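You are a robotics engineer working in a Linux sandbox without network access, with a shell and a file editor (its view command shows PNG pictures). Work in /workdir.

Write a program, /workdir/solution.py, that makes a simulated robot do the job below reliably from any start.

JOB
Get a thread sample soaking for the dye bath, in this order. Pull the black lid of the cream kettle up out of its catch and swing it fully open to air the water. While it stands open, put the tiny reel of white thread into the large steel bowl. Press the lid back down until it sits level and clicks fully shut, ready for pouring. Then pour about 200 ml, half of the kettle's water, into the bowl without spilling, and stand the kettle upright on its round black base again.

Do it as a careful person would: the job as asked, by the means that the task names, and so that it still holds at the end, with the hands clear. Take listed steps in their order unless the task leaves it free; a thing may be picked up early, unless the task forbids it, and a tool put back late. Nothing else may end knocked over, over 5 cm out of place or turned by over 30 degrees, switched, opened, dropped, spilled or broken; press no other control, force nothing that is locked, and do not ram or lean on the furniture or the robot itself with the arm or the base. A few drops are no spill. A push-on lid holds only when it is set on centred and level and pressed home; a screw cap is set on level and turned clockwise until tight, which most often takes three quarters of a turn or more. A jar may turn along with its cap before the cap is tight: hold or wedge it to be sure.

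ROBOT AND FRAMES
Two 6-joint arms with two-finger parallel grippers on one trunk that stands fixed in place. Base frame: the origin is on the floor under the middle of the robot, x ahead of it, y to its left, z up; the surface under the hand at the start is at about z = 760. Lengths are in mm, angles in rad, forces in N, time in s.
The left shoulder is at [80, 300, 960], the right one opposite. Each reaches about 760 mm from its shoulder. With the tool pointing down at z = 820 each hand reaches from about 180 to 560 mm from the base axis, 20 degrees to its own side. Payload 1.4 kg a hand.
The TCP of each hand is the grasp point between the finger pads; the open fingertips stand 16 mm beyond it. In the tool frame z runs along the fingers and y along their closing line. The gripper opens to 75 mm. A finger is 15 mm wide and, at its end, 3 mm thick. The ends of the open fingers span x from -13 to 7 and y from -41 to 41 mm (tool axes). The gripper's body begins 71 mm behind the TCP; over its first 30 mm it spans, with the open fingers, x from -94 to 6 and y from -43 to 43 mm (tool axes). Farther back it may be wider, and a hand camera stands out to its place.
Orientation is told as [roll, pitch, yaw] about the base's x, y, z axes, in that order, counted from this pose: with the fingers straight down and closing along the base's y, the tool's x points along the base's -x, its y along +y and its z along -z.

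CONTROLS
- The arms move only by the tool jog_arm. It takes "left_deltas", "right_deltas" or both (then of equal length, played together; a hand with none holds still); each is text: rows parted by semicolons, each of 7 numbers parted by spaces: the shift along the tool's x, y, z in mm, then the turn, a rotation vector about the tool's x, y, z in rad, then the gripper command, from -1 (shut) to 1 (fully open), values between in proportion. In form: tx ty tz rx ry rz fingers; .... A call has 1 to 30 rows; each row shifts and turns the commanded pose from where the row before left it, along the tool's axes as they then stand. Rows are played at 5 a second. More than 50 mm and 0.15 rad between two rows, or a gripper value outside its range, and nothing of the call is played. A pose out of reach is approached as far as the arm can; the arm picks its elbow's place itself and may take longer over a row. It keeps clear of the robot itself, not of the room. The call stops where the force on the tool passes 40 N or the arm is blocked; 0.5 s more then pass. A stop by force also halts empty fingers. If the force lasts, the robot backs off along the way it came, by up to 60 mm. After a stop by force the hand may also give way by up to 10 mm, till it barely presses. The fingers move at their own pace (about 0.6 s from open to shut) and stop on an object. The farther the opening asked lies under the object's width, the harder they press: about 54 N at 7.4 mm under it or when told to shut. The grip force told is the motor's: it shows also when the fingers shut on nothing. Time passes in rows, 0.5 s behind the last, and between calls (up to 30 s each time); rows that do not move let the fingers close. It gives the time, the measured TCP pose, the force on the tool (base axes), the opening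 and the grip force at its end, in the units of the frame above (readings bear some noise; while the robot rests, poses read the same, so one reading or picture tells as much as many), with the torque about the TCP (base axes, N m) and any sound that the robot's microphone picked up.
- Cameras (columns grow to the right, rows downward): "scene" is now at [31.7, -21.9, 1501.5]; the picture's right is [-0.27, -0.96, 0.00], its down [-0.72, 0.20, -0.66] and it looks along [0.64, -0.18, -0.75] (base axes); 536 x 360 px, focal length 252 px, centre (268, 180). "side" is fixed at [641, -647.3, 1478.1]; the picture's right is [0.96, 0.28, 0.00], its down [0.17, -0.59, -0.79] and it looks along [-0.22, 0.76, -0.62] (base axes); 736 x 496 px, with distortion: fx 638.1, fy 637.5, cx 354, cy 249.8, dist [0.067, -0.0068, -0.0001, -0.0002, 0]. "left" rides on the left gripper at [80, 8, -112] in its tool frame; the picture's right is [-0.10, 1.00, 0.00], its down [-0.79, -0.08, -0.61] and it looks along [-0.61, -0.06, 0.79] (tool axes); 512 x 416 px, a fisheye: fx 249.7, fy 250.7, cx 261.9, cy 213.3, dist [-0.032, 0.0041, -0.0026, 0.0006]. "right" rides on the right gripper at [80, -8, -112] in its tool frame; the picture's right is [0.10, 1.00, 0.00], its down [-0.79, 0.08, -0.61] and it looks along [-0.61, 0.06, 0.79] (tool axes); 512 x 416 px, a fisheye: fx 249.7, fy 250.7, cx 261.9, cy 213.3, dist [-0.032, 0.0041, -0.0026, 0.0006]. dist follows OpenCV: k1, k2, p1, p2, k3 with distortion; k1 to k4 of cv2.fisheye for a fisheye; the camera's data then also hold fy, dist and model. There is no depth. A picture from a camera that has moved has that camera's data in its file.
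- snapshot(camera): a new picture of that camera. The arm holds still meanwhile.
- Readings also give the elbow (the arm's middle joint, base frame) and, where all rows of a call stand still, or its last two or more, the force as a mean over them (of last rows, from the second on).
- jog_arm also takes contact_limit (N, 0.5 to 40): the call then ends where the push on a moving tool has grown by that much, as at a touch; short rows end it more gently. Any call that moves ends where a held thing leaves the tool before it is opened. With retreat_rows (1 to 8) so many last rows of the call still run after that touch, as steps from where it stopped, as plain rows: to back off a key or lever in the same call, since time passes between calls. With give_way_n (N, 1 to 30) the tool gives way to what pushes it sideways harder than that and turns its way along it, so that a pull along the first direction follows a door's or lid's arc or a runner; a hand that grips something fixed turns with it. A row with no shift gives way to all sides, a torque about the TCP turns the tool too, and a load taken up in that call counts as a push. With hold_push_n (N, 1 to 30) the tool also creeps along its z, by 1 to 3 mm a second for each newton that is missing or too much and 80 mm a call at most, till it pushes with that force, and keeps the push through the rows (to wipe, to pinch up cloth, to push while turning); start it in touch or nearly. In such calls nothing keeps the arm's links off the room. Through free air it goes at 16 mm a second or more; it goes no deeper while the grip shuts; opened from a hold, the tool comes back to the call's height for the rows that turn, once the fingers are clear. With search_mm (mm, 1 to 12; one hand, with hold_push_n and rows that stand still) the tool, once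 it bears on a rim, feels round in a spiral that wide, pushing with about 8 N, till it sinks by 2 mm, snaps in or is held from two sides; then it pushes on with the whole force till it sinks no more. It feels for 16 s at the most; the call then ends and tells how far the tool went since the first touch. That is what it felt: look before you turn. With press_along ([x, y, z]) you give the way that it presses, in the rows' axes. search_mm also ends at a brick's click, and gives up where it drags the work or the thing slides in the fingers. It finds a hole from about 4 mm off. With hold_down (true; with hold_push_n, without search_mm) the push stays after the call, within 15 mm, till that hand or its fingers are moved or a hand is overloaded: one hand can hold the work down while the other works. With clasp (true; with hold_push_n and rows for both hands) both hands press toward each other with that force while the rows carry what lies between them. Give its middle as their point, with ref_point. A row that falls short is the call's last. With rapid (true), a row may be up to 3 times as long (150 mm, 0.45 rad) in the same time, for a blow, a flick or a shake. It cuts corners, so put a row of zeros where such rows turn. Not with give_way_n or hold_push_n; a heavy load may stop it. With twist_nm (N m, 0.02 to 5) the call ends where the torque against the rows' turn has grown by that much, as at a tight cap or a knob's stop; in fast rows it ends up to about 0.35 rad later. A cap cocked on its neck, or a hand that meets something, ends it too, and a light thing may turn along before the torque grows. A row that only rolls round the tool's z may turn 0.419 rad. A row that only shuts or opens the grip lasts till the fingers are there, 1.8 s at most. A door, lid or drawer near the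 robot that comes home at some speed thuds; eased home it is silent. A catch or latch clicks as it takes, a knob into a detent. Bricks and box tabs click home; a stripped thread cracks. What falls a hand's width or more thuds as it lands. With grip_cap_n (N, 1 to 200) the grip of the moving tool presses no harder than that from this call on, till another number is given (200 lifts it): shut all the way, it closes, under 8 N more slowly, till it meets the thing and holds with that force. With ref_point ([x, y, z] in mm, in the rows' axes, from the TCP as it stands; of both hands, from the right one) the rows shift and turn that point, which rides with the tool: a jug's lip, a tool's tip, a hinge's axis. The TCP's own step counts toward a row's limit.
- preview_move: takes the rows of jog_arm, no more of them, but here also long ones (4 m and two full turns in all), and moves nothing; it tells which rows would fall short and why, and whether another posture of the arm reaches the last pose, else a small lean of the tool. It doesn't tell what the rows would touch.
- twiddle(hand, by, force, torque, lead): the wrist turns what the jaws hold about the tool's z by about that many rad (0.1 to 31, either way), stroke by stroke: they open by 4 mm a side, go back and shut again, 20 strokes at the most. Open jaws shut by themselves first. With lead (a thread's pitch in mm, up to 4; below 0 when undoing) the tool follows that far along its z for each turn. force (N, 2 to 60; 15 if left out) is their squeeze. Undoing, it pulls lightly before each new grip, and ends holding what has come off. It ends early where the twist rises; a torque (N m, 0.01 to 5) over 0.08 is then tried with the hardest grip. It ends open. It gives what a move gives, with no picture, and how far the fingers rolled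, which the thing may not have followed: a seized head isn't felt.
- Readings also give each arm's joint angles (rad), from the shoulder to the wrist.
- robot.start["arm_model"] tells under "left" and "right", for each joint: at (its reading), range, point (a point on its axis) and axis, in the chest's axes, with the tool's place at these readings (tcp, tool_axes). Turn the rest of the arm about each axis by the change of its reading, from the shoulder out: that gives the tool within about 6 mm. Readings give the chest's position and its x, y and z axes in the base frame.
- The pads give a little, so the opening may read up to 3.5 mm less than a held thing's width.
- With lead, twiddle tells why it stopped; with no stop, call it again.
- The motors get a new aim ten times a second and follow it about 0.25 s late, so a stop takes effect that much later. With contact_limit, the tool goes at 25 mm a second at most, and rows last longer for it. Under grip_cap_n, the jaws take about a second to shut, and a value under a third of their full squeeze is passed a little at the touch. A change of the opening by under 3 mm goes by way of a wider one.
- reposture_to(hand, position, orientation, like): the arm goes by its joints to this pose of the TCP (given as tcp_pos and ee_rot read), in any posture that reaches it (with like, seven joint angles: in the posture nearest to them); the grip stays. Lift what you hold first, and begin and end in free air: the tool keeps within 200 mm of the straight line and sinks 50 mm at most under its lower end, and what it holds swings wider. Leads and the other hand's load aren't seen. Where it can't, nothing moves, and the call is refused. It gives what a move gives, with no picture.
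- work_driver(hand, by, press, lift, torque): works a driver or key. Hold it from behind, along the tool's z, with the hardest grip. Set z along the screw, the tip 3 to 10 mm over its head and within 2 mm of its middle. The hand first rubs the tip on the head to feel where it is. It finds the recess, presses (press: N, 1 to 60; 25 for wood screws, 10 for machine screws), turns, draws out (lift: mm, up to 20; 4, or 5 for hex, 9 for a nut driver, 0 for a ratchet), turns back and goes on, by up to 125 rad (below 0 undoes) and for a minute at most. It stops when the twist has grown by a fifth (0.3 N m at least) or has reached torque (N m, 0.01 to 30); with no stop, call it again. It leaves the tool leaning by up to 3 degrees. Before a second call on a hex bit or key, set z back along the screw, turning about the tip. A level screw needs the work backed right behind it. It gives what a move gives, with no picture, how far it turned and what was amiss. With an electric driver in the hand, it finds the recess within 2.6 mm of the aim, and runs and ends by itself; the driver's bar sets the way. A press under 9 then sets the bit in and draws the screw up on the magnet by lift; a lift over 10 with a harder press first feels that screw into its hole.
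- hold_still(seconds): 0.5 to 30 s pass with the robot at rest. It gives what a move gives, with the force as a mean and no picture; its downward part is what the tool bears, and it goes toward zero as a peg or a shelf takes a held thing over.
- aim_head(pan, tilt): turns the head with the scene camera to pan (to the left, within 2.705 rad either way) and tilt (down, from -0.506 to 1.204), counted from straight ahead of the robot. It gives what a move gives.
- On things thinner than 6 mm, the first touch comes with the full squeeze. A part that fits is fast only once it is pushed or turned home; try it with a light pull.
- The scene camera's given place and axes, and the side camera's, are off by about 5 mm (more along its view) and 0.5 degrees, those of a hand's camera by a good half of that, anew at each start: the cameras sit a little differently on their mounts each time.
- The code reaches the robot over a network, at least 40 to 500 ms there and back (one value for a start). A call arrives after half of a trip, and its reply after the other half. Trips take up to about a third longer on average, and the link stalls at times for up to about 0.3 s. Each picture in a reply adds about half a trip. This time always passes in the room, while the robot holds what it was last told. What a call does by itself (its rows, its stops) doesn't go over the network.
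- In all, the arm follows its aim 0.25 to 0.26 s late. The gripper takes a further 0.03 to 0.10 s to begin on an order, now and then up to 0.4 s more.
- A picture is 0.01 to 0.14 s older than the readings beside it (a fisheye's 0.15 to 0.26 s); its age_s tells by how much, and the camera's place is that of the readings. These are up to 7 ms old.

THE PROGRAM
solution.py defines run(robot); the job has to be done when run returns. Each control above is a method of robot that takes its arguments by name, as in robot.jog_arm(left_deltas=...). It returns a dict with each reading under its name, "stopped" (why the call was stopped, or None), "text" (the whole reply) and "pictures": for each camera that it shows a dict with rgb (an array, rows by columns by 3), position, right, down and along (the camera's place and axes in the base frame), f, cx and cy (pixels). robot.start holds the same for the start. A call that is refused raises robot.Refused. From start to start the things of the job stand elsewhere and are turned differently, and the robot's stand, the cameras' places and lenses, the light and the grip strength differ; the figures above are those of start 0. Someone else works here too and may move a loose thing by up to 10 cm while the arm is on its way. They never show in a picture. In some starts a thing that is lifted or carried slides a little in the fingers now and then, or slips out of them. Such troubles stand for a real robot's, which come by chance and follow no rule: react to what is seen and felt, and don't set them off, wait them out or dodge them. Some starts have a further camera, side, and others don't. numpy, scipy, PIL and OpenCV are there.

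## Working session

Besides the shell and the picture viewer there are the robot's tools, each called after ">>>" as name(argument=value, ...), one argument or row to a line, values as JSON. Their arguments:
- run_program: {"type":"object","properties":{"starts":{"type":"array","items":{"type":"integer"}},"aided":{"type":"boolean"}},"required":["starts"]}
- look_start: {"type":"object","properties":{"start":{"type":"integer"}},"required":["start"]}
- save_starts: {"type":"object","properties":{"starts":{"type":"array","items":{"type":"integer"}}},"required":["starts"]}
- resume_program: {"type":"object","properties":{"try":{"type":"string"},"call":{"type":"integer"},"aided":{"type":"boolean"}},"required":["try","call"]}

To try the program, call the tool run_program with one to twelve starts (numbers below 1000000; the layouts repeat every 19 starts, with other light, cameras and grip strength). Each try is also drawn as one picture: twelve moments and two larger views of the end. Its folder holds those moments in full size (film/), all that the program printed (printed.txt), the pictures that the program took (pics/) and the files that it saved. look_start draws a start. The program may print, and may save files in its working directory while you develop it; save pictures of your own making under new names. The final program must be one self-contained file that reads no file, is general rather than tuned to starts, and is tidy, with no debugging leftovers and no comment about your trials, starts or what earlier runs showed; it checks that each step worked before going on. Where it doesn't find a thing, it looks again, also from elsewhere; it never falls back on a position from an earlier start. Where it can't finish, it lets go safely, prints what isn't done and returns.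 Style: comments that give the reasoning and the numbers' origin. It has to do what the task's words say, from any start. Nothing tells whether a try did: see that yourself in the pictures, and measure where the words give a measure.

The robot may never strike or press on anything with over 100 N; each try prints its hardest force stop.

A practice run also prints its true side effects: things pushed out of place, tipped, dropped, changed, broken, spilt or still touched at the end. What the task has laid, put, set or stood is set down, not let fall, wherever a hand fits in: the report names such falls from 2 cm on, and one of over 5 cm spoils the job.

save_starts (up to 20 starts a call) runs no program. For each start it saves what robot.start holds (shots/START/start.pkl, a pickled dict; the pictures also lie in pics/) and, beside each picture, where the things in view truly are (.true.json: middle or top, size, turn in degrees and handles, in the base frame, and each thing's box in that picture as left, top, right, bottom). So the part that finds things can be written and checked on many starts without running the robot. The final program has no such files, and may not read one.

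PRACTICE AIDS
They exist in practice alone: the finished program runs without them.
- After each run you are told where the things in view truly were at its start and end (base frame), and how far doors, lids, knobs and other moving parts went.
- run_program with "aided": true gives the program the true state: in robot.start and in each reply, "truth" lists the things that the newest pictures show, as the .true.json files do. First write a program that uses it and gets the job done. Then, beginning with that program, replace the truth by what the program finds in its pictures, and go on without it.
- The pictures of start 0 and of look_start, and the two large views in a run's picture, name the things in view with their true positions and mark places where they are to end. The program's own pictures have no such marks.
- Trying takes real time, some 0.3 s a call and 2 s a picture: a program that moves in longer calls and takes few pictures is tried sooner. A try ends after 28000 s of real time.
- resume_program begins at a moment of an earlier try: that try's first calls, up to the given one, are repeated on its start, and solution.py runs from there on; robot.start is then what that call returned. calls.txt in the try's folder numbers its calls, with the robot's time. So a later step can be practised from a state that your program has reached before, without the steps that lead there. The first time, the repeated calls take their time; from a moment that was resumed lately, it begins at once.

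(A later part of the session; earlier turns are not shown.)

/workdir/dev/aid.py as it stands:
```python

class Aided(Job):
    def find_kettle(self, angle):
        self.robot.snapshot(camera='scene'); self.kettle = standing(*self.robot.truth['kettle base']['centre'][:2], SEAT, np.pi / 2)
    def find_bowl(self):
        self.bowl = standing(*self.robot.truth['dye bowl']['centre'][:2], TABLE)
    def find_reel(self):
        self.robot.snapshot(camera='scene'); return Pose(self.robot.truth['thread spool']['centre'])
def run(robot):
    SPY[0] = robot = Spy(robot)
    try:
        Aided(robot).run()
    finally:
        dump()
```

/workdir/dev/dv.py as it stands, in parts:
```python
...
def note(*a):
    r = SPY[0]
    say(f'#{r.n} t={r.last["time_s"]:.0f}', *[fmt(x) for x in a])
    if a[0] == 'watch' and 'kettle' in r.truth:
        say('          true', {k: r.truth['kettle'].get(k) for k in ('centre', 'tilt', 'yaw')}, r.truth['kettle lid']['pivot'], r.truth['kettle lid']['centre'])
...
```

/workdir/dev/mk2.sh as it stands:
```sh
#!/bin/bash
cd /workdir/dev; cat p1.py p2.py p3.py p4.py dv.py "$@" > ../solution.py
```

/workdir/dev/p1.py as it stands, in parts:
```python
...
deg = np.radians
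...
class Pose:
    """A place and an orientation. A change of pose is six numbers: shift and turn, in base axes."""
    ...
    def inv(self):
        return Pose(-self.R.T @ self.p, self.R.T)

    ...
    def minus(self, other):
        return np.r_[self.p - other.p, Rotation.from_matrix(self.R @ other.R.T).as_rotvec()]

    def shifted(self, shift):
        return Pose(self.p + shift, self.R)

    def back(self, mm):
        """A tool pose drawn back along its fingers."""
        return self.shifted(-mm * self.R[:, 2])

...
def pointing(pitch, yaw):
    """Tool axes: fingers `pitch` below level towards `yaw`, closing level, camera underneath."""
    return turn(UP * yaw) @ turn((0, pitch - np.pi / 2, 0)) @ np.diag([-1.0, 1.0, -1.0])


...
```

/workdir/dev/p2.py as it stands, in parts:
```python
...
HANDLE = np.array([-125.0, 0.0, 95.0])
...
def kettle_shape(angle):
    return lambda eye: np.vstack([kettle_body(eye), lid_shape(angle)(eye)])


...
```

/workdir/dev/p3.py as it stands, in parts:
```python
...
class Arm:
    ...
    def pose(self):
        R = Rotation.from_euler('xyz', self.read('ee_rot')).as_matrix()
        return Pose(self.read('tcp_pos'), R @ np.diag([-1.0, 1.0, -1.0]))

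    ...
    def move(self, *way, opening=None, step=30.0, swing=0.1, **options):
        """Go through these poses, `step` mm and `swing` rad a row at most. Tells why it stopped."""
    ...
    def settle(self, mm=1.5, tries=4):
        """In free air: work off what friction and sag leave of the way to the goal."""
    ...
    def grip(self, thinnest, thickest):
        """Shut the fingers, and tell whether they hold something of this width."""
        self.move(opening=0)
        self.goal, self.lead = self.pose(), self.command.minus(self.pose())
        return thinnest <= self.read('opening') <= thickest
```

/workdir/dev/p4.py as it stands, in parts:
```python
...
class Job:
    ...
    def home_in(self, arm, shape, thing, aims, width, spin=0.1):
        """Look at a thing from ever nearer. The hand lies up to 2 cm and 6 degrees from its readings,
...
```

```bash
cd /workdir; grep -v 'fit #' runs/010_start0/notes.txt | sed -e 's/ F \[.*//' -e "s/{'centre': //" | cut -c1-200 | grep -v '^   *true'
```

```text
#3 t=4 post [ 340.  130. 1025.] True
#5 t=7 levelled <[ 560.6 -138.   776. ] [ 0.4  0.3 89.9]> <[580.6 117.8 760. ] [-1.  -0.3 -0.1]>
#14 t=21 watch 0.82 <[ 560.2 -137.9  776.7] [ 0.6 -0.5 89.9]> -0.48 [right [ 570.2 -267.5  860.4] err [0. 0. 0.] [0. 0. 0.] lag [ 1.3  1.4 -3. ] [ 2.   0.5 -0.4]
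#16 t=26 W2 crept [0.1 0.6 0. ] mean [-2.86, -0.1, 0.91] dq [-0.1 -0.4 -0.7 -2.  -0.2  3.6] dq10 [  0.   -3.5  -2.4 -13.1  -1.1   6.6] q [0.1, 0.62, 2.31, -1.17, 1.65, -0.06]
#17 t=26 watch 0.82 <[ 560.4 -137.9  776.7] [ 0.6 -0.3 90. ]> -0.30 [right [ 571.2 -267.1  861.4] err [-1.  -0.4 -1. ] [ 0.1  0.2 -0.1] lag [ 7.6  3.4 15.5] [ 3.9 -3.1 -0.5]
#19 t=30 W4 crept [0.1 0.5 0.1] mean [-1.89, -0.35, -1.98] dq [-0.1 -1.  -1.2 -4.5 -0.1  4.8] dq10 [  0.   -3.5  -2.4 -13.1  -1.1   6.6] q [0.1, 0.62, 2.31, -1.17, 1.65, -0.06]
#20 t=30 watch 0.81 <[ 560.9 -137.9  776.8] [ 0.5 -0.2 90.1]> -0.25 [right [ 571.5 -266.3  862.3] err [-1.3 -1.2 -1.9] [ 0.   0.4 -0.2] lag [13.5  4.9 34.5] [ 5.5 -6.6 -0.5]
#22 t=35 W6 crept [ 0.   0.1 -0.2] mean [-2.14, 0.02, -3.28] dq [ 0.1 -1.7 -1.6 -7.3 -0.3  5.9] dq10 [  0.   -3.5  -2.5 -13.2  -1.1   6.7] q [0.09, 0.62, 2.3, -1.17, 1.66, -0.05]
#23 t=35 watch 0.82 <[ 561.6 -138.   777.1] [ 0.6 -0.5 89.8]> -0.50 [right [ 571.8 -267.6  862.5] err [-1.6  0.1 -2.1] [-0.2  0.4  0.1] lag [18.3  8.3 54.5] [  6.9 -10.5  -0.1]
#25 t=39 W7.5 crept [-0.1  0.4 -0.3] mean [-1.03, -0.29, -4.73] dq [ 0.1 -2.2 -2.  -9.1 -0.4  6.6] dq10 [  0.   -3.5  -2.5 -13.2  -1.1   6.7] q [0.1, 0.62, 2.3, -1.17, 1.66, -0.05]
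#26 t=39 watch 0.81 <[ 561.3 -137.   777.3] [ 0.8 -1.1 89.5]> -1.07 [right [ 571.9 -267.2  862.9] err [-1.7 -0.3 -2.5] [-0.4  0.5  0.2] lag [21.3  9.5 69.5] [  7.9 -13.1   0.1]
   !! 27 42.0 stopped in row 2 (right hand): the arm was blocked; the commanded pose is now the measured one ['stops so far: 1', 'stopped in row 2 (right hand): the arm was blocked; the commanded pose
#28 t=44 W9 crept [0.  0.  0.1] mean [0.55, 0.09, 0.4] dq [0. 0. 0. 0. 0. 0.] dq10 [  0.   -3.6  -2.5 -13.2  -1.1   6.6] q [0.1, 0.62, 2.3, -1.16, 1.66, -0.08]
#29 t=44 watch 0.83 <[ 561.5 -137.1  775.4] [ 0.8 -0.1 89.9]> -0.06 [right [ 571.7 -266.7  861.5] err [ 0.   0.  -0.1] [0. 0. 0.] lag [ 0.   0.  -0.1] [0. 0. 0.]
   !! 30 49.1 stopped in row 14 (right hand): the arm was blocked; the commanded pose is now the measured one ['stops so far: 2', 'stopped in row 14 (right hand): the arm was blocked; the commanded po
#31 t=51 W10 crept [0. 0. 0.] mean [0.27, 0.27, 0.11] dq [0. 0. 0. 0. 0. 0.] dq10 [  0.   -3.5  -2.4 -13.2  -1.1   6.6] q [0.1, 0.62, 2.31, -1.17, 1.66, -0.08]
#32 t=51 watch 0.81 <[ 560.9 -138.3  775.6] [ 0.7  0.3 89.7]> 0.27 [right [ 570.3 -267.4  861.5] err [0. 0. 0.] [-0.   0.   0.1] lag [0. 0. 0.] [-0.   0.   0.1]
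   !! 33 56.6 stopped in row 15 (right hand): the arm was blocked; the commanded pose is now the measured one ['stops so far: 3', 'stopped in row 15 (right hand): the arm was blocked; the commanded po
#34 t=58 W11 crept [0. 0. 0.] mean [0.24, -0.08, 0.17] dq [0. 0. 0. 0. 0. 0.] dq10 [  0.   -3.5  -2.4 -13.2  -1.1   6.5] q [0.1, 0.61, 2.31, -1.17, 1.66, -0.08]
#35 t=58 watch 0.82 <[ 560.1 -139.7  775.7] [ 0.7  0.4 89.6]> 0.35 [right [ 568.9 -268.   861.7] err [0. 0. 0.] [-0.1  0.   0. ] lag [0. 0. 0.] [-0.1  0.   0. ]
   !! 36 64.0 stopped in row 16 (right hand): the arm was blocked; the commanded pose is now the measured one ['stops so far: 4', 'stopped in row 16 (right hand): the arm was blocked; the commanded po
#37 t=66 W12 crept [0.  0.1 0. ] mean [0.08, -0.14, 0.63] dq [0. 0. 0. 0. 0. 0.] dq10 [  0.   -3.5  -2.4 -13.2  -1.1   6.5] q [0.1, 0.61, 2.33, -1.17, 1.67, -0.08]
#38 t=66 watch 0.82 <[ 558.9 -141.   775.8] [ 0.5  0.4 88.7]> 0.42 [right [ 566.1 -268.9  862. ] err [ 0.  -0.1  0. ] [-0.1 -0.  -0. ] lag [ 0.  -0.1  0. ] [-0.1 -0.  -0. ]
   !! 39 71.1 stopped in row 14 (right hand): the arm was blocked; the commanded pose is now the measured one ['stops so far: 5', 'stopped in row 14 (right hand): the arm was blocked; the commanded po
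```

```bash
cd /workdir; grep -v "name\|^\[\]" runs/004_start6/printed.txt | cut -c1-210 | head -44; sed -n 13,42p runs/010_start0/calls.txt | tr '\n' ';'
```

```text
 t 1.1 [395.6, -297.6, 917.9] [0.005, 0.016, 0.008] F [-1.8, -0.2, -2.4] T [0.01, -0.05, 0.03] open 75.0 0.1 stop None []
      cmd [ 397.3 -297.6  922.5] [0.   0.   0.01] []
pre t 4.7 [492.1, -317.1, 892.0] [-0.026, -1.4, 0.028] F [0.7, -0.3, 4.5] T [0.01, 0.1, 0.02] open 55.0 0.1 stop None []
      cmd [ 491.06 -319.    889.16] [ 0.  -1.4  0. ] []
in t 6.7 [563.2, -317.8, 880.1] [-0.023, -1.405, 0.028] F [-6.6, -1.5, 5.0] T [0.04, -0.17, 0.17] open 55.0 0.1 stop None []
      cmd [ 564.92 -319.    876.13] [ 0.  -1.4  0. ] []
shut t 7.9 [563.0, -318.8, 878.2] [-0.079, -1.402, 0.086] F [-4.1, 0.2, 1.5] T [-0.2, -0.12, 0.0] open 21.1 54.0 stop None []
      cmd [ 564.92 -319.    876.13] [ 0.  -1.4  0. ] []
load t 12.3 [563.3, -318.7, 879.0] [-0.127, -1.398, 0.136] F [0.3, -0.4, -0.8] T [-0.16, 0.07, -0.01] open 21.2 54.0 stop stopped in row 15 (right hand): the arm was blocked; the commanded pose is now the measu
      cmd [ 563.3 -318.7  879. ] [-0.13 -1.4   0.14] ['stops so far: 1', 'stopped in row 15 (right hand): the arm was blocked; the commanded pose is now the measured one']
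[-0.054, 0.543, 0.0, 2.351, -1.152, 1.511, -0.033] [-0.05  0.55  2.35 -1.16  1.51 -0.02]
lift t 18.4 [536.2, -329.0, 916.6] [-0.154, -1.206, 0.124] F [-3.6, -0.2, -4.9] T [-0.68, -0.31, -0.04] open 20.8 53.7 stop stopped in row 24 (right hand): the arm was blocked; the commanded pose is now the mea
      cmd [ 536.2 -329.   916.6] [-0.15 -1.21  0.12] ['stops so far: 2', 'stopped in row 24 (right hand): the arm was blocked; the commanded pose is now the measured one']
[-0.063, 0.246, 0.0, 2.323, -0.639, 1.55, -0.066] [-0.06  0.21  2.26 -0.74  1.51 -0.02] [ 563.  -318.8  978.2] [-0.08 -1.4   0.09]
tilt30 t 25.9 [567.7, -281.6, 1011.2] [-0.911, -0.88, 0.929] F [0.7, 0.0, -11.8] T [-1.08, -0.9, 0.12] open 21.0 53.9 stop stopped in row 30 (right hand): the arm was blocked; the commanded pose is now the meas
      cmd [ 567.7 -281.6 1011.2] [-0.91 -0.88  0.93] ['stops so far: 3', 'stopped in row 30 (right hand): the arm was blocked; the commanded pose is now the measured one']
[-0.06 -0.03  0.18  0.1  -0.05  0.02] 0.0008197784667104655 [ 606.   -252.99 1103.9 ]
tilt50 t 35.2 [584.3, -208.4, 1082.3] [-1.33, -0.585, 1.309] F [1.5, 0.5, -12.2] T [-0.53, -0.64, 0.0] open 20.7 53.8 stop stopped in row 26 (right hand): the arm was blocked; the commanded pose is now the meas
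      cmd [ 584.3 -208.4 1082.3] [-1.33 -0.58  1.31] ['stops so far: 4', 'stopped in row 26 (right hand): the arm was blocked; the commanded pose is now the measured one']
[ 0.   -0.05  0.11  0.05 -0.   -0.03] 0.0002346451503554177 [ 606.   -201.25 1109.41]
tilt62 t 43.1 [596.9, -158.2, 1086.4] [-1.423, -0.395, 1.363] F [1.3, 1.5, -12.7] T [-0.37, -0.62, 0.04] open 20.7 53.9 stop stopped in row 18 (right hand): the arm was blocked; the commanded pose is now the me
      cmd [ 596.9 -158.2 1086.4] [-1.42 -0.4   1.36] ['stops so far: 5', 'stopped in row 18 (right hand): the arm was blocked; the commanded pose is now the measured one']
[ 0.01 -0.01  0.05  0.03  0.01 -0.03] 0.00035987746231850687 [ 606.   -156.14 1104.5 ]
tilt68 t 49.6 [595.9, -145.7, 1082.6] [-1.448, -0.321, 1.368] F [1.2, 0.6, -12.7] T [-0.17, -0.56, 0.03] open 20.7 54.5 stop stopped in row 12 (right hand): the arm was blocked; the commanded pose is now the me
      cmd [ 595.9 -145.7 1082.6] [-1.45 -0.32  1.37] ['stops so far: 6', 'stopped in row 12 (right hand): the arm was blocked; the commanded pose is now the measured one']
[ 0.   -0.02  0.07  0.02  0.01 -0.  ] 0.0001514733038629879 [ 606.   -140.58 1102.35]
tilt72 t 55.6 [597.4, -131.4, 1080.1] [-1.468, -0.256, 1.386] F [-0.7, -1.2, -9.4] T [-0.13, -0.02, 0.34] open 20.7 54.5 stop stopped in row 10 (right hand): the arm was blocked; the commanded pose is now the m
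      cmd [ 597.4 -131.4 1080.1] [-1.47 -0.26  1.39] ['stops so far: 7', 'stopped in row 10 (right hand): the arm was blocked; the commanded pose is now the measured one']
[ 0.01 -0.01  0.07 -0.    0.   -0.  ] 6.60540478366156e-05 [ 606.   -129.21 1103.31]
tilt75 t 61.8 [598.7, -121.9, 1085.1] [-1.48, -0.215, 1.391] F [-0.1, -2.3, -9.0] T [0.01, -0.33, 0.17] open 20.7 53.7 stop stopped in row 10 (right hand): the arm was blocked; the commanded pose is now the mea
      cmd [ 598.7 -121.9 1085.1] [-1.48 -0.21  1.39] ['stops so far: 8', 'stopped in row 10 (right hand): the arm was blocked; the commanded pose is now the measured one']
[ 0.   -0.01  0.06  0.    0.    0.01] 3.691536281378176e-05 [ 606.   -120.2  1105.99]
tilt78 t 67.7 [601.2, -110.9, 1088.6] [-1.487, -0.157, 1.398] F [-1.5, -2.2, -8.4] T [0.01, -0.35, 0.14] open 20.6 54.4 stop stopped in row 9 (right hand): the arm was blocked; the commanded pose is now the mea
      cmd [ 601.2 -110.9 1088.6] [-1.49 -0.16  1.4 ] ['stops so far: 9', 'stopped in row 9 (right hand): the arm was blocked; the commanded pose is now the measured one']
[ 0.01  0.    0.06 -0.   -0.    0.01] 4.655286389603012e-05 [ 606.   -110.79 1113.19]
tilt81 t 73.6 [601.8, -98.9, 1093.3] [-1.496, -0.106, 1.405] F [0.5, -0.2, -11.2] T [0.12, -0.49, 0.05] open 20.6 54.0 stop stopped in row 9 (right hand): the arm was blocked; the commanded pose is now the meas
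      cmd [ 601.8  -98.9 1093.3] [-1.5  -0.11  1.4 ] ['stops so far: 10', 'stopped in row 9 (right hand): the arm was blocked; the commanded pose is now the measured one']
[ 0.01  0.01  0.06 -0.01 -0.    0.01] 5.1945784909623806e-05 [ 606.   -101.02 1119.89]
13 21.3 s snapshot;14 21.8 s snapshot;15 24.1 s jog_arm;16 26.0 s hold_still;17 26.3 s snapshot;18 28.6 s jog_arm;19 30.4 s hold_still;20 30.7 s snapshot;21 33.1 s jog_arm;22 34.9 s hold_still;23 35.2 s snapshot;24 37.2 s jog_arm;25 39.0 s hold_still;26 39.3 s snapshot;27 42.0 s jog_arm;28 43.8 s hold_still;29 44.1 s snapshot;30 49.1 s jog_arm;31 51.0 s hold_still;32 51.3 s snapshot;33 56.6 s jog_arm;34 58.4 s hold_still;35 58.7 s snapshot;36 64.0 s jog_arm;37 65.8 s hold_still;38 66.2 s snapshot;39 71.1 s jog_arm;
```

```bash
cd /workdir; grep "name\|^tilt\|^lift" runs/004_start6/printed.txt | grep -v "dye bowl" | cut -c1-150 | head -44; cat runs/004_start6/calls.txt | tr '\n' ';'
```

```text
     {'name': 'kettle', 'centre': [562.0, -223.0, 874.0], 'yaw': -89.0, 'tilt': 0, 'foot_top_z': [776.0, 972.0], 'handles': [[564.0, -316.0, 889.0]]}
lift t 18.4 [536.2, -329.0, 916.6] [-0.154, -1.206, 0.124] F [-3.6, -0.2, -4.9] T [-0.68, -0.31, -0.04] open 20.8 53.7 stop stopped in row 24 (right h
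     {'name': 'kettle', 'centre': [532.0, -235.0, 888.0], 'yaw': -91.0, 'tilt': 12, 'foot_top_z': [772.0, 1005.0], 'handles': [[534.0, -328.0, 907.0]]
tilt30 t 25.9 [567.7, -281.6, 1011.2] [-0.911, -0.88, 0.929] F [0.7, 0.0, -11.8] T [-1.08, -0.9, 0.12] open 21.0 53.9 stop stopped in row 30 (right ha
     {'name': 'kettle', 'centre': [554.0, -205.0, 927.0], 'yaw': -88.0, 'tilt': 36, 'foot_top_z': [771.0, 1083.0], 'handles': [[561.0, -276.0, 989.0]]
tilt50 t 35.2 [584.3, -208.4, 1082.3] [-1.33, -0.585, 1.309] F [1.5, 0.5, -12.2] T [-0.53, -0.64, 0.0] open 20.7 53.8 stop stopped in row 26 (right ha
     {'name': 'kettle', 'centre': [571.0, -156.0, 970.0], 'yaw': -79.0, 'tilt': 56, 'foot_top_z': [815.0, 1125.0], 'handles': [[583.0, -196.0, 1055.0]
tilt62 t 43.1 [596.9, -158.2, 1086.4] [-1.423, -0.395, 1.363] F [1.3, 1.5, -12.7] T [-0.37, -0.62, 0.04] open 20.7 53.9 stop stopped in row 18 (right 
     {'name': 'kettle', 'centre': [588.0, -121.0, 969.0], 'yaw': -76.0, 'tilt': 68, 'foot_top_z': [824.0, 1115.0], 'handles': [[597.0, -142.0, 1061.0]
tilt68 t 49.6 [595.9, -145.7, 1082.6] [-1.448, -0.321, 1.368] F [1.2, 0.6, -12.7] T [-0.17, -0.56, 0.03] open 20.7 54.5 stop stopped in row 12 (right 
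     {'name': 'kettle', 'centre': [588.0, -115.0, 963.0], 'yaw': -73.0, 'tilt': 72, 'foot_top_z': [822.0, 1104.0], 'handles': [[597.0, -129.0, 1056.0]
tilt72 t 55.6 [597.4, -131.4, 1080.1] [-1.468, -0.256, 1.386] F [-0.7, -1.2, -9.4] T [-0.13, -0.02, 0.34] open 20.7 54.5 stop stopped in row 10 (right
     {'name': 'kettle', 'centre': [591.0, -108.0, 963.0], 'yaw': -71.0, 'tilt': 76, 'foot_top_z': [827.0, 1099.0], 'handles': [[599.0, -116.0, 1057.0]
tilt75 t 61.8 [598.7, -121.9, 1085.1] [-1.48, -0.215, 1.391] F [-0.1, -2.3, -9.0] T [0.01, -0.33, 0.17] open 20.7 53.7 stop stopped in row 10 (right h
     {'name': 'kettle', 'centre': [593.0, -103.0, 965.0], 'yaw': -65.0, 'tilt': 79, 'foot_top_z': [832.0, 1098.0], 'handles': [[601.0, -107.0, 1060.0]
tilt78 t 67.7 [601.2, -110.9, 1088.6] [-1.487, -0.157, 1.398] F [-1.5, -2.2, -8.4] T [0.01, -0.35, 0.14] open 20.6 54.4 stop stopped in row 9 (right h
     {'name': 'kettle', 'centre': [595.0, -97.0, 969.0], 'yaw': -57.0, 'tilt': 82, 'foot_top_z': [840.0, 1098.0], 'handles': [[604.0, -95.0, 1064.0]]}
tilt81 t 73.6 [601.8, -98.9, 1093.3] [-1.496, -0.106, 1.405] F [0.5, -0.2, -11.2] T [0.12, -0.49, 0.05] open 20.6 54.0 stop stopped in row 9 (right ha
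     {'name': 'kettle', 'centre': [595.0, -89.0, 976.0], 'yaw': -41.0, 'tilt': 85, 'foot_top_z': [851.0, 1100.0], 'handles': [[603.0, -82.0, 1070.0]]}
1 1.1 s jog_arm;2 4.7 s jog_arm;3 6.7 s jog_arm;4 7.9 s jog_arm;5 8.1 s snapshot;6 12.3 s jog_arm;7 12.4 s snapshot;8 18.4 s jog_arm;9 18.5 s snapshot;10 18.7 s snapshot;11 25.9 s jog_arm;12 28.5 s hold_still;13 28.6 s snapshot;14 28.8 s snapshot;15 35.2 s jog_arm;16 37.8 s hold_still;17 37.9 s snapshot;18 38.1 s snapshot;19 43.1 s jog_arm;20 45.7 s hold_still;21 45.8 s snapshot;22 46.0 s snapshot;23 49.6 s jog_arm;24 52.2 s hold_still;25 52.3 s snapshot;26 52.5 s snapshot;27 55.6 s jog_arm;28 58.2 s hold_still;29 58.4 s snapshot;30 58.5 s snapshot;31 61.8 s jog_arm;32 64.4 s hold_still;33 64.5 s snapshot;34 64.7 s snapshot;35 67.7 s jog_arm;36 70.3 s hold_still;37 70.4 s snapshot;38 70.6 s snapshot;39 73.6 s jog_arm;40 76.2 s hold_still;41 76.3 s snapshot;42 76.5 s snapshot;43 76.7 s snapshot;
```

View /workdir/runs/009_start0/film.png

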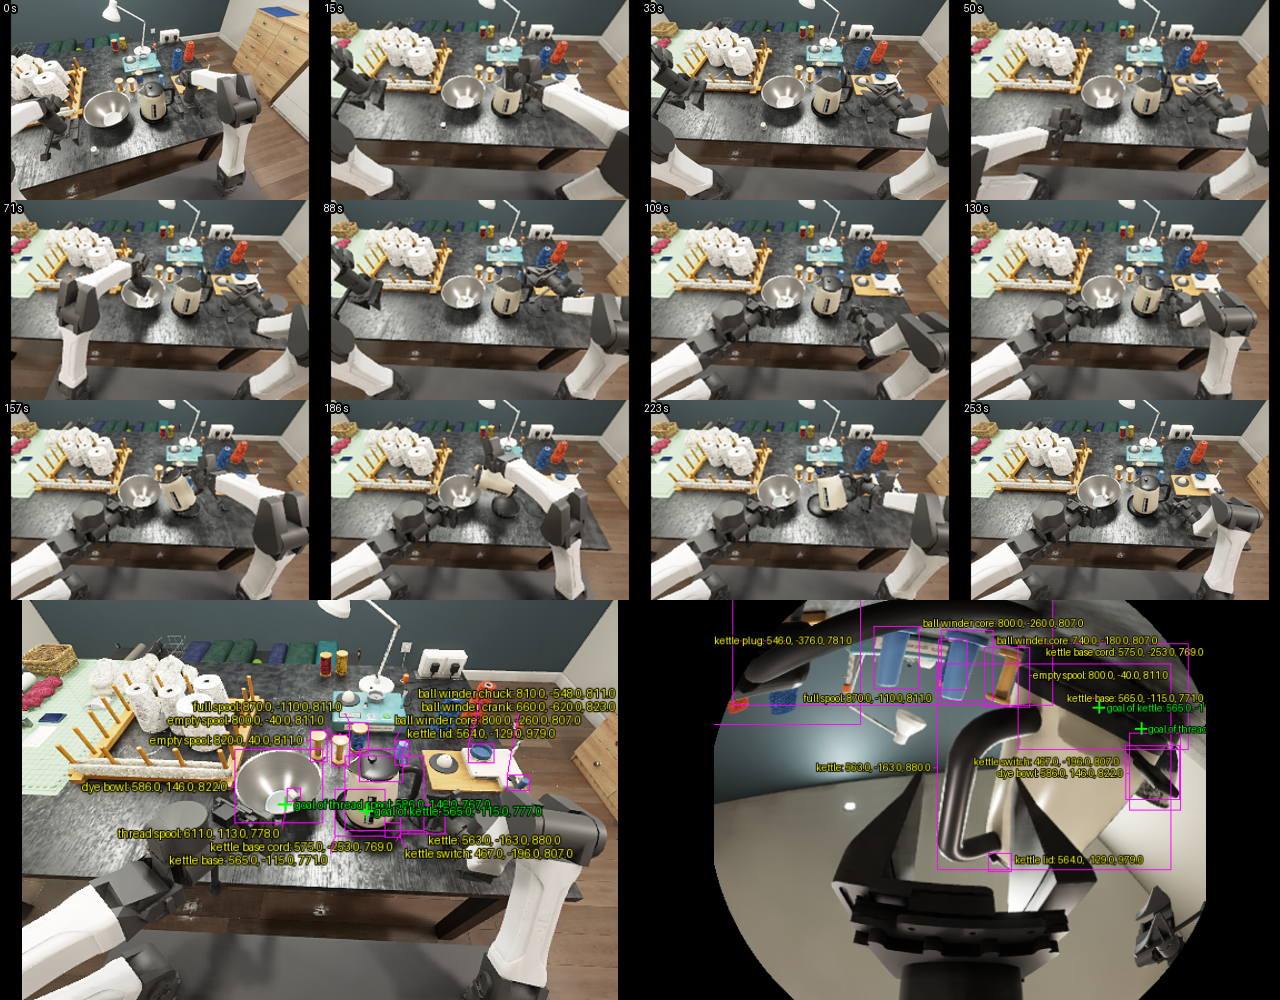

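```bash
cd /workdir/dev; cat aid.py > e8.py; cat >> e8.py <<'EOF'
def _run(self):
    for arm in (self.right, self.left):
        arm.move(arm.goal.shifted((-40, 0, 130)))
    self.find_kettle(0); self.find_bowl()
    def at_handle(back):
        return lambda kettle: kettle @ Pose(HANDLE, pointing(deg(10), deg(-90))).back(back)
    arm = self.right; arm.opening = 55
    kettle = self.home_in(arm, kettle_shape(0), self.kettle, [at_handle(120), at_handle(45)], 9)
    arm.move(at_handle(-10)(kettle), step=10); arm.settle(); arm.grip(17, 26)
    arm.balance = (arm.pose().inv() @ kettle)((-8, 0, 70))
    def trial(tag, W, extra=0, **kw):
        t = arm.readings['time_s']; arm.weight = W; g = arm.goal
        try:
            s = arm.move(*[g] * (1 + extra), step=12, swing=0.05, **kw)
        except robot_refused as e:
            note(tag, 'refused', e); return
        l = arm.command.minus(arm.pose())
        note(tag, W, 'stop', bool(s), 'dt', arm.readings['time_s'] - t, 'lag', np.linalg.norm(l[:3]), np.degrees(np.linalg.norm(l[3:])), 'moved', arm.pose().p - g.p, [x for x in arm.readings['text'].split('\n')[19:]])
        arm.weight = 0
        if not s: arm.move(step=15)
    robot_refused = self.robot.Refused
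    for W in (7.3, 7.7, 8.1, 8.5): trial('plain', W)
    trial('zeros', 9.3, 4)
    trial('giveway', 9.3, give_way_n=30)
    trial('rapid', 9.3, rapid=True)
    trial('contact', 9.3, contact_limit=40)
    trial('twist', 9.3, twist_nm=5)
    trial('gw zeros', 9.3, 4, give_way_n=30)
    trial('push', 9.3, hold_push_n=1)
Aided.run = _run
EOF
./mk2.sh e8.py
```

```text
(no output)
```

>>> run_program(
  starts=[0],
  aided=true,
)

```text
start 0: the program ran to its end; ended at 62 s after 27 calls; force stops 0; side effects: kettle is still touched; picture: runs/011_start0/film.png
truly, at the start (base frame, mm): kettle lid middle [561.0, -143.0, 975.0], turned to -0.0 degrees (shut 0.0, open 82.0); thread spool middle [393.0, 220.0, 781.0], turned -48.0 degrees; dye bowl middle [580.0, 120.0, 822.0], turned -90.0 degrees; kettle middle [560.0, -171.0, 874.0], turned -90.0 degrees; kettle switch middle [463.0, -195.0, 798.0], turned to 0.0 degrees (shut 0.0, open 14.0); kettle plug middle [540.0, -380.0, 781.0], turned -90.0 degrees; kettle base cord middle [569.0, -268.0, 769.0]; kettle base middle [560.0, -140.0, 771.0], turned -90.0 degrees; ball winder core middle [740.0, -180.0, 807.0], turned -90.0 degrees; ball winder core middle [800.0, -260.0, 807.0], turned -90.0 degrees; ball winder crank middle [660.0, -620.0, 823.0], turned to 0.0 degrees (shut 0.0, open 360.0); taut yarn hank middle [676.0, 600.0, 813.0], turned -90.0 degrees
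truly, at the end (base frame, mm): kettle lid middle [561.0, -144.0, 975.0], turned to -0.0 degrees (shut 0.0, open 82.0); thread spool middle [393.0, 220.0, 781.0], turned -48.0 degrees; dye bowl middle [580.0, 120.0, 822.0], turned -90.0 degrees; kettle middle [560.0, -172.0, 874.0], turned -90.0 degrees; kettle base top [560.0, -140.0, 777.0], turned 0.0 degrees; kettle base cord middle [569.0, -268.0, 769.0]; kettle plug middle [540.0, -380.0, 781.0], turned -90.0 degrees; kettle switch middle [464.0, -196.0, 798.0], turned to 0.0 degrees (shut 0.0, open 14.0); kettle base middle [560.0, -140.0, 771.0], turned -90.0 degrees; ball winder core middle [740.0, -180.0, 807.0], turned -90.0 degrees; ball winder core middle [800.0, -260.0, 807.0], turned -90.0 degrees; empty spool middle [800.0, -40.0, 811.0], turned -90.0 degrees; full spool middle [870.0, -110.0, 811.0], turned -90.0 degrees; ball winder crank middle [660.0, -620.0, 823.0], turned to 0.0 degrees (shut 0.0, open 360.0); ball winder chuck middle [810.0, -548.0, 811.0], turned to 0.0 degrees (shut 0.0, open 360.0); empty spool middle [820.0, 40.0, 811.0], turned -90.0 degrees
truly, parts that move: kettle lid turns from 0 (shut) to 82 (open) degrees: -0 at the start, -0 to -0 on the way, -0 at the end; kettle switch turns from 0 (shut) to 14 (open) degrees: 0 at the start, 0 to 0 on the way, 0 at the end; ball winder crank turns from 0 (shut) to 360 (open) degrees: 0 at the start, 0 to 0 on the way, 0 at the end; ball winder chuck turns from 0 (shut) to 360 (open) degrees: 0 at the start, 0 to 0 on the way, 0 at the end
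```

```bash
cd /workdir; grep -v 'fit #\|!!' runs/011_start0/notes.txt | cut -c1-330
```

```text
#11 t=18 plain 7.30 stop False dt 2.20 lag 70.53 14.72 moved [1.  0.3 2.5] ['chest axes: [[1.0, 0.0, -0.0001], [0.0, 1.0, 0.0], [0.0001, 0.0, 1.0]]', 'head pan, tilt: [-0.276, 0.846]']
#13 t=22 plain 7.70 stop False dt 2.10 lag 74.24 15.56 moved [1.4 0.8 2.9] ['chest axes: [[1.0, 0.0, -0.0001], [0.0, 1.0, 0.0], [0.0001, 0.0, 1.0]]', 'head pan, tilt: [-0.276, 0.846]']
#15 t=26 plain 8.10 stop False dt 2.20 lag 78.48 16.20 moved [1.5 0.  2.7] ['chest axes: [[1.0, 0.0, -0.0001], [0.0, 1.0, 0.0], [0.0001, 0.0, 1.0]]', 'head pan, tilt: [-0.276, 0.846]']
#17 t=31 plain 8.50 stop False dt 2.60 lag 82.68 17.05 moved [ 1.6 -0.1  2.6] ['chest axes: [[1.0, 0.0, -0.0001], [0.0, 1.0, 0.0], [0.0001, 0.0, 1.0]]', 'head pan, tilt: [-0.276, 0.846]']
#19 t=37 zeros 9.30 stop True dt 3.90 lag 0.00 0.00 moved [ 0.8 -0.3  0.5] ["right joints allow a turn about the tool's z of: [2.094, -1.92]", 'chest position: [0.0, 0.1, 959.9]', 'chest axes: [[1.0, 0.0, 0.0001], [0.0, 1.0, 0.0], [-0.0001, 0.0, 1.0]]', 'head pan, tilt: [-0.276, 0.846]', 'stops so far: 1', 'stopped in row 13 (ri
#20 t=40 giveway 9.30 stop True dt 3.10 lag 0.00 0.00 moved [-0.6 -0.4  0.1] ['chest axes: [[1.0, 0.0, 0.0001], [0.0, 1.0, 0.0], [-0.0001, 0.0, 1.0]]', 'head pan, tilt: [-0.276, 0.846]', 'stops so far: 2', 'stopped in row 9 (right hand): the arm was blocked; the commanded pose is now the measured one']
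#21 t=43 rapid 9.30 stop True dt 3.20 lag 0.00 0.00 moved [-0.1  0.3  0.1] ['chest axes: [[1.0, 0.0, 0.0001], [0.0, 1.0, 0.0], [-0.0001, 0.0, 1.0]]', 'head pan, tilt: [-0.276, 0.846]', 'stops so far: 3', 'stopped in row 9 (right hand): the arm was blocked; the commanded pose is now the measured one']
#22 t=48 contact 9.30 stop False dt 4.60 lag 92.85 18.11 moved [0.6 0.6 3.4] ['chest axes: [[1.0, 0.0, -0.0001], [0.0, 1.0, 0.0], [0.0001, 0.0, 1.0]]', 'head pan, tilt: [-0.276, 0.846]', 'stops so far: 3']
#24 t=53 twist 9.30 stop False dt 2.60 lag 92.71 17.99 moved [0.4 0.8 3.6] ['chest axes: [[1.0, 0.0, -0.0002], [0.0, 1.0, 0.0], [0.0002, 0.0, 1.0]]', 'head pan, tilt: [-0.276, 0.846]', 'stops so far: 3']
#26 t=59 gw zeros 9.30 stop True dt 3.90 lag 0.00 0.00 moved [-0.8 -0.2 -0.1] ["right joints allow a turn about the tool's z of: [2.094, -1.92]", 'chest position: [0.0, 0.1, 959.9]', 'chest axes: [[1.0, 0.0, 0.0001], [0.0, 1.0, 0.0], [-0.0001, 0.0, 1.0]]', 'head pan, tilt: [-0.276, 0.846]', 'stops so far: 4', 'stopped in row 13 
#27 t=62 push 9.30 stop True dt 3.20 lag 0.00 0.00 moved [0.9 0.1 0. ] ['chest axes: [[1.0, 0.0, 0.0001], [0.0, 1.0, 0.0], [-0.0001, 0.0, 1.0]]', 'head pan, tilt: [-0.276, 0.846]', 'stops so far: 5', 'stopped in row 9 (right hand): the arm was blocked; the commanded pose is now the measured one']
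```

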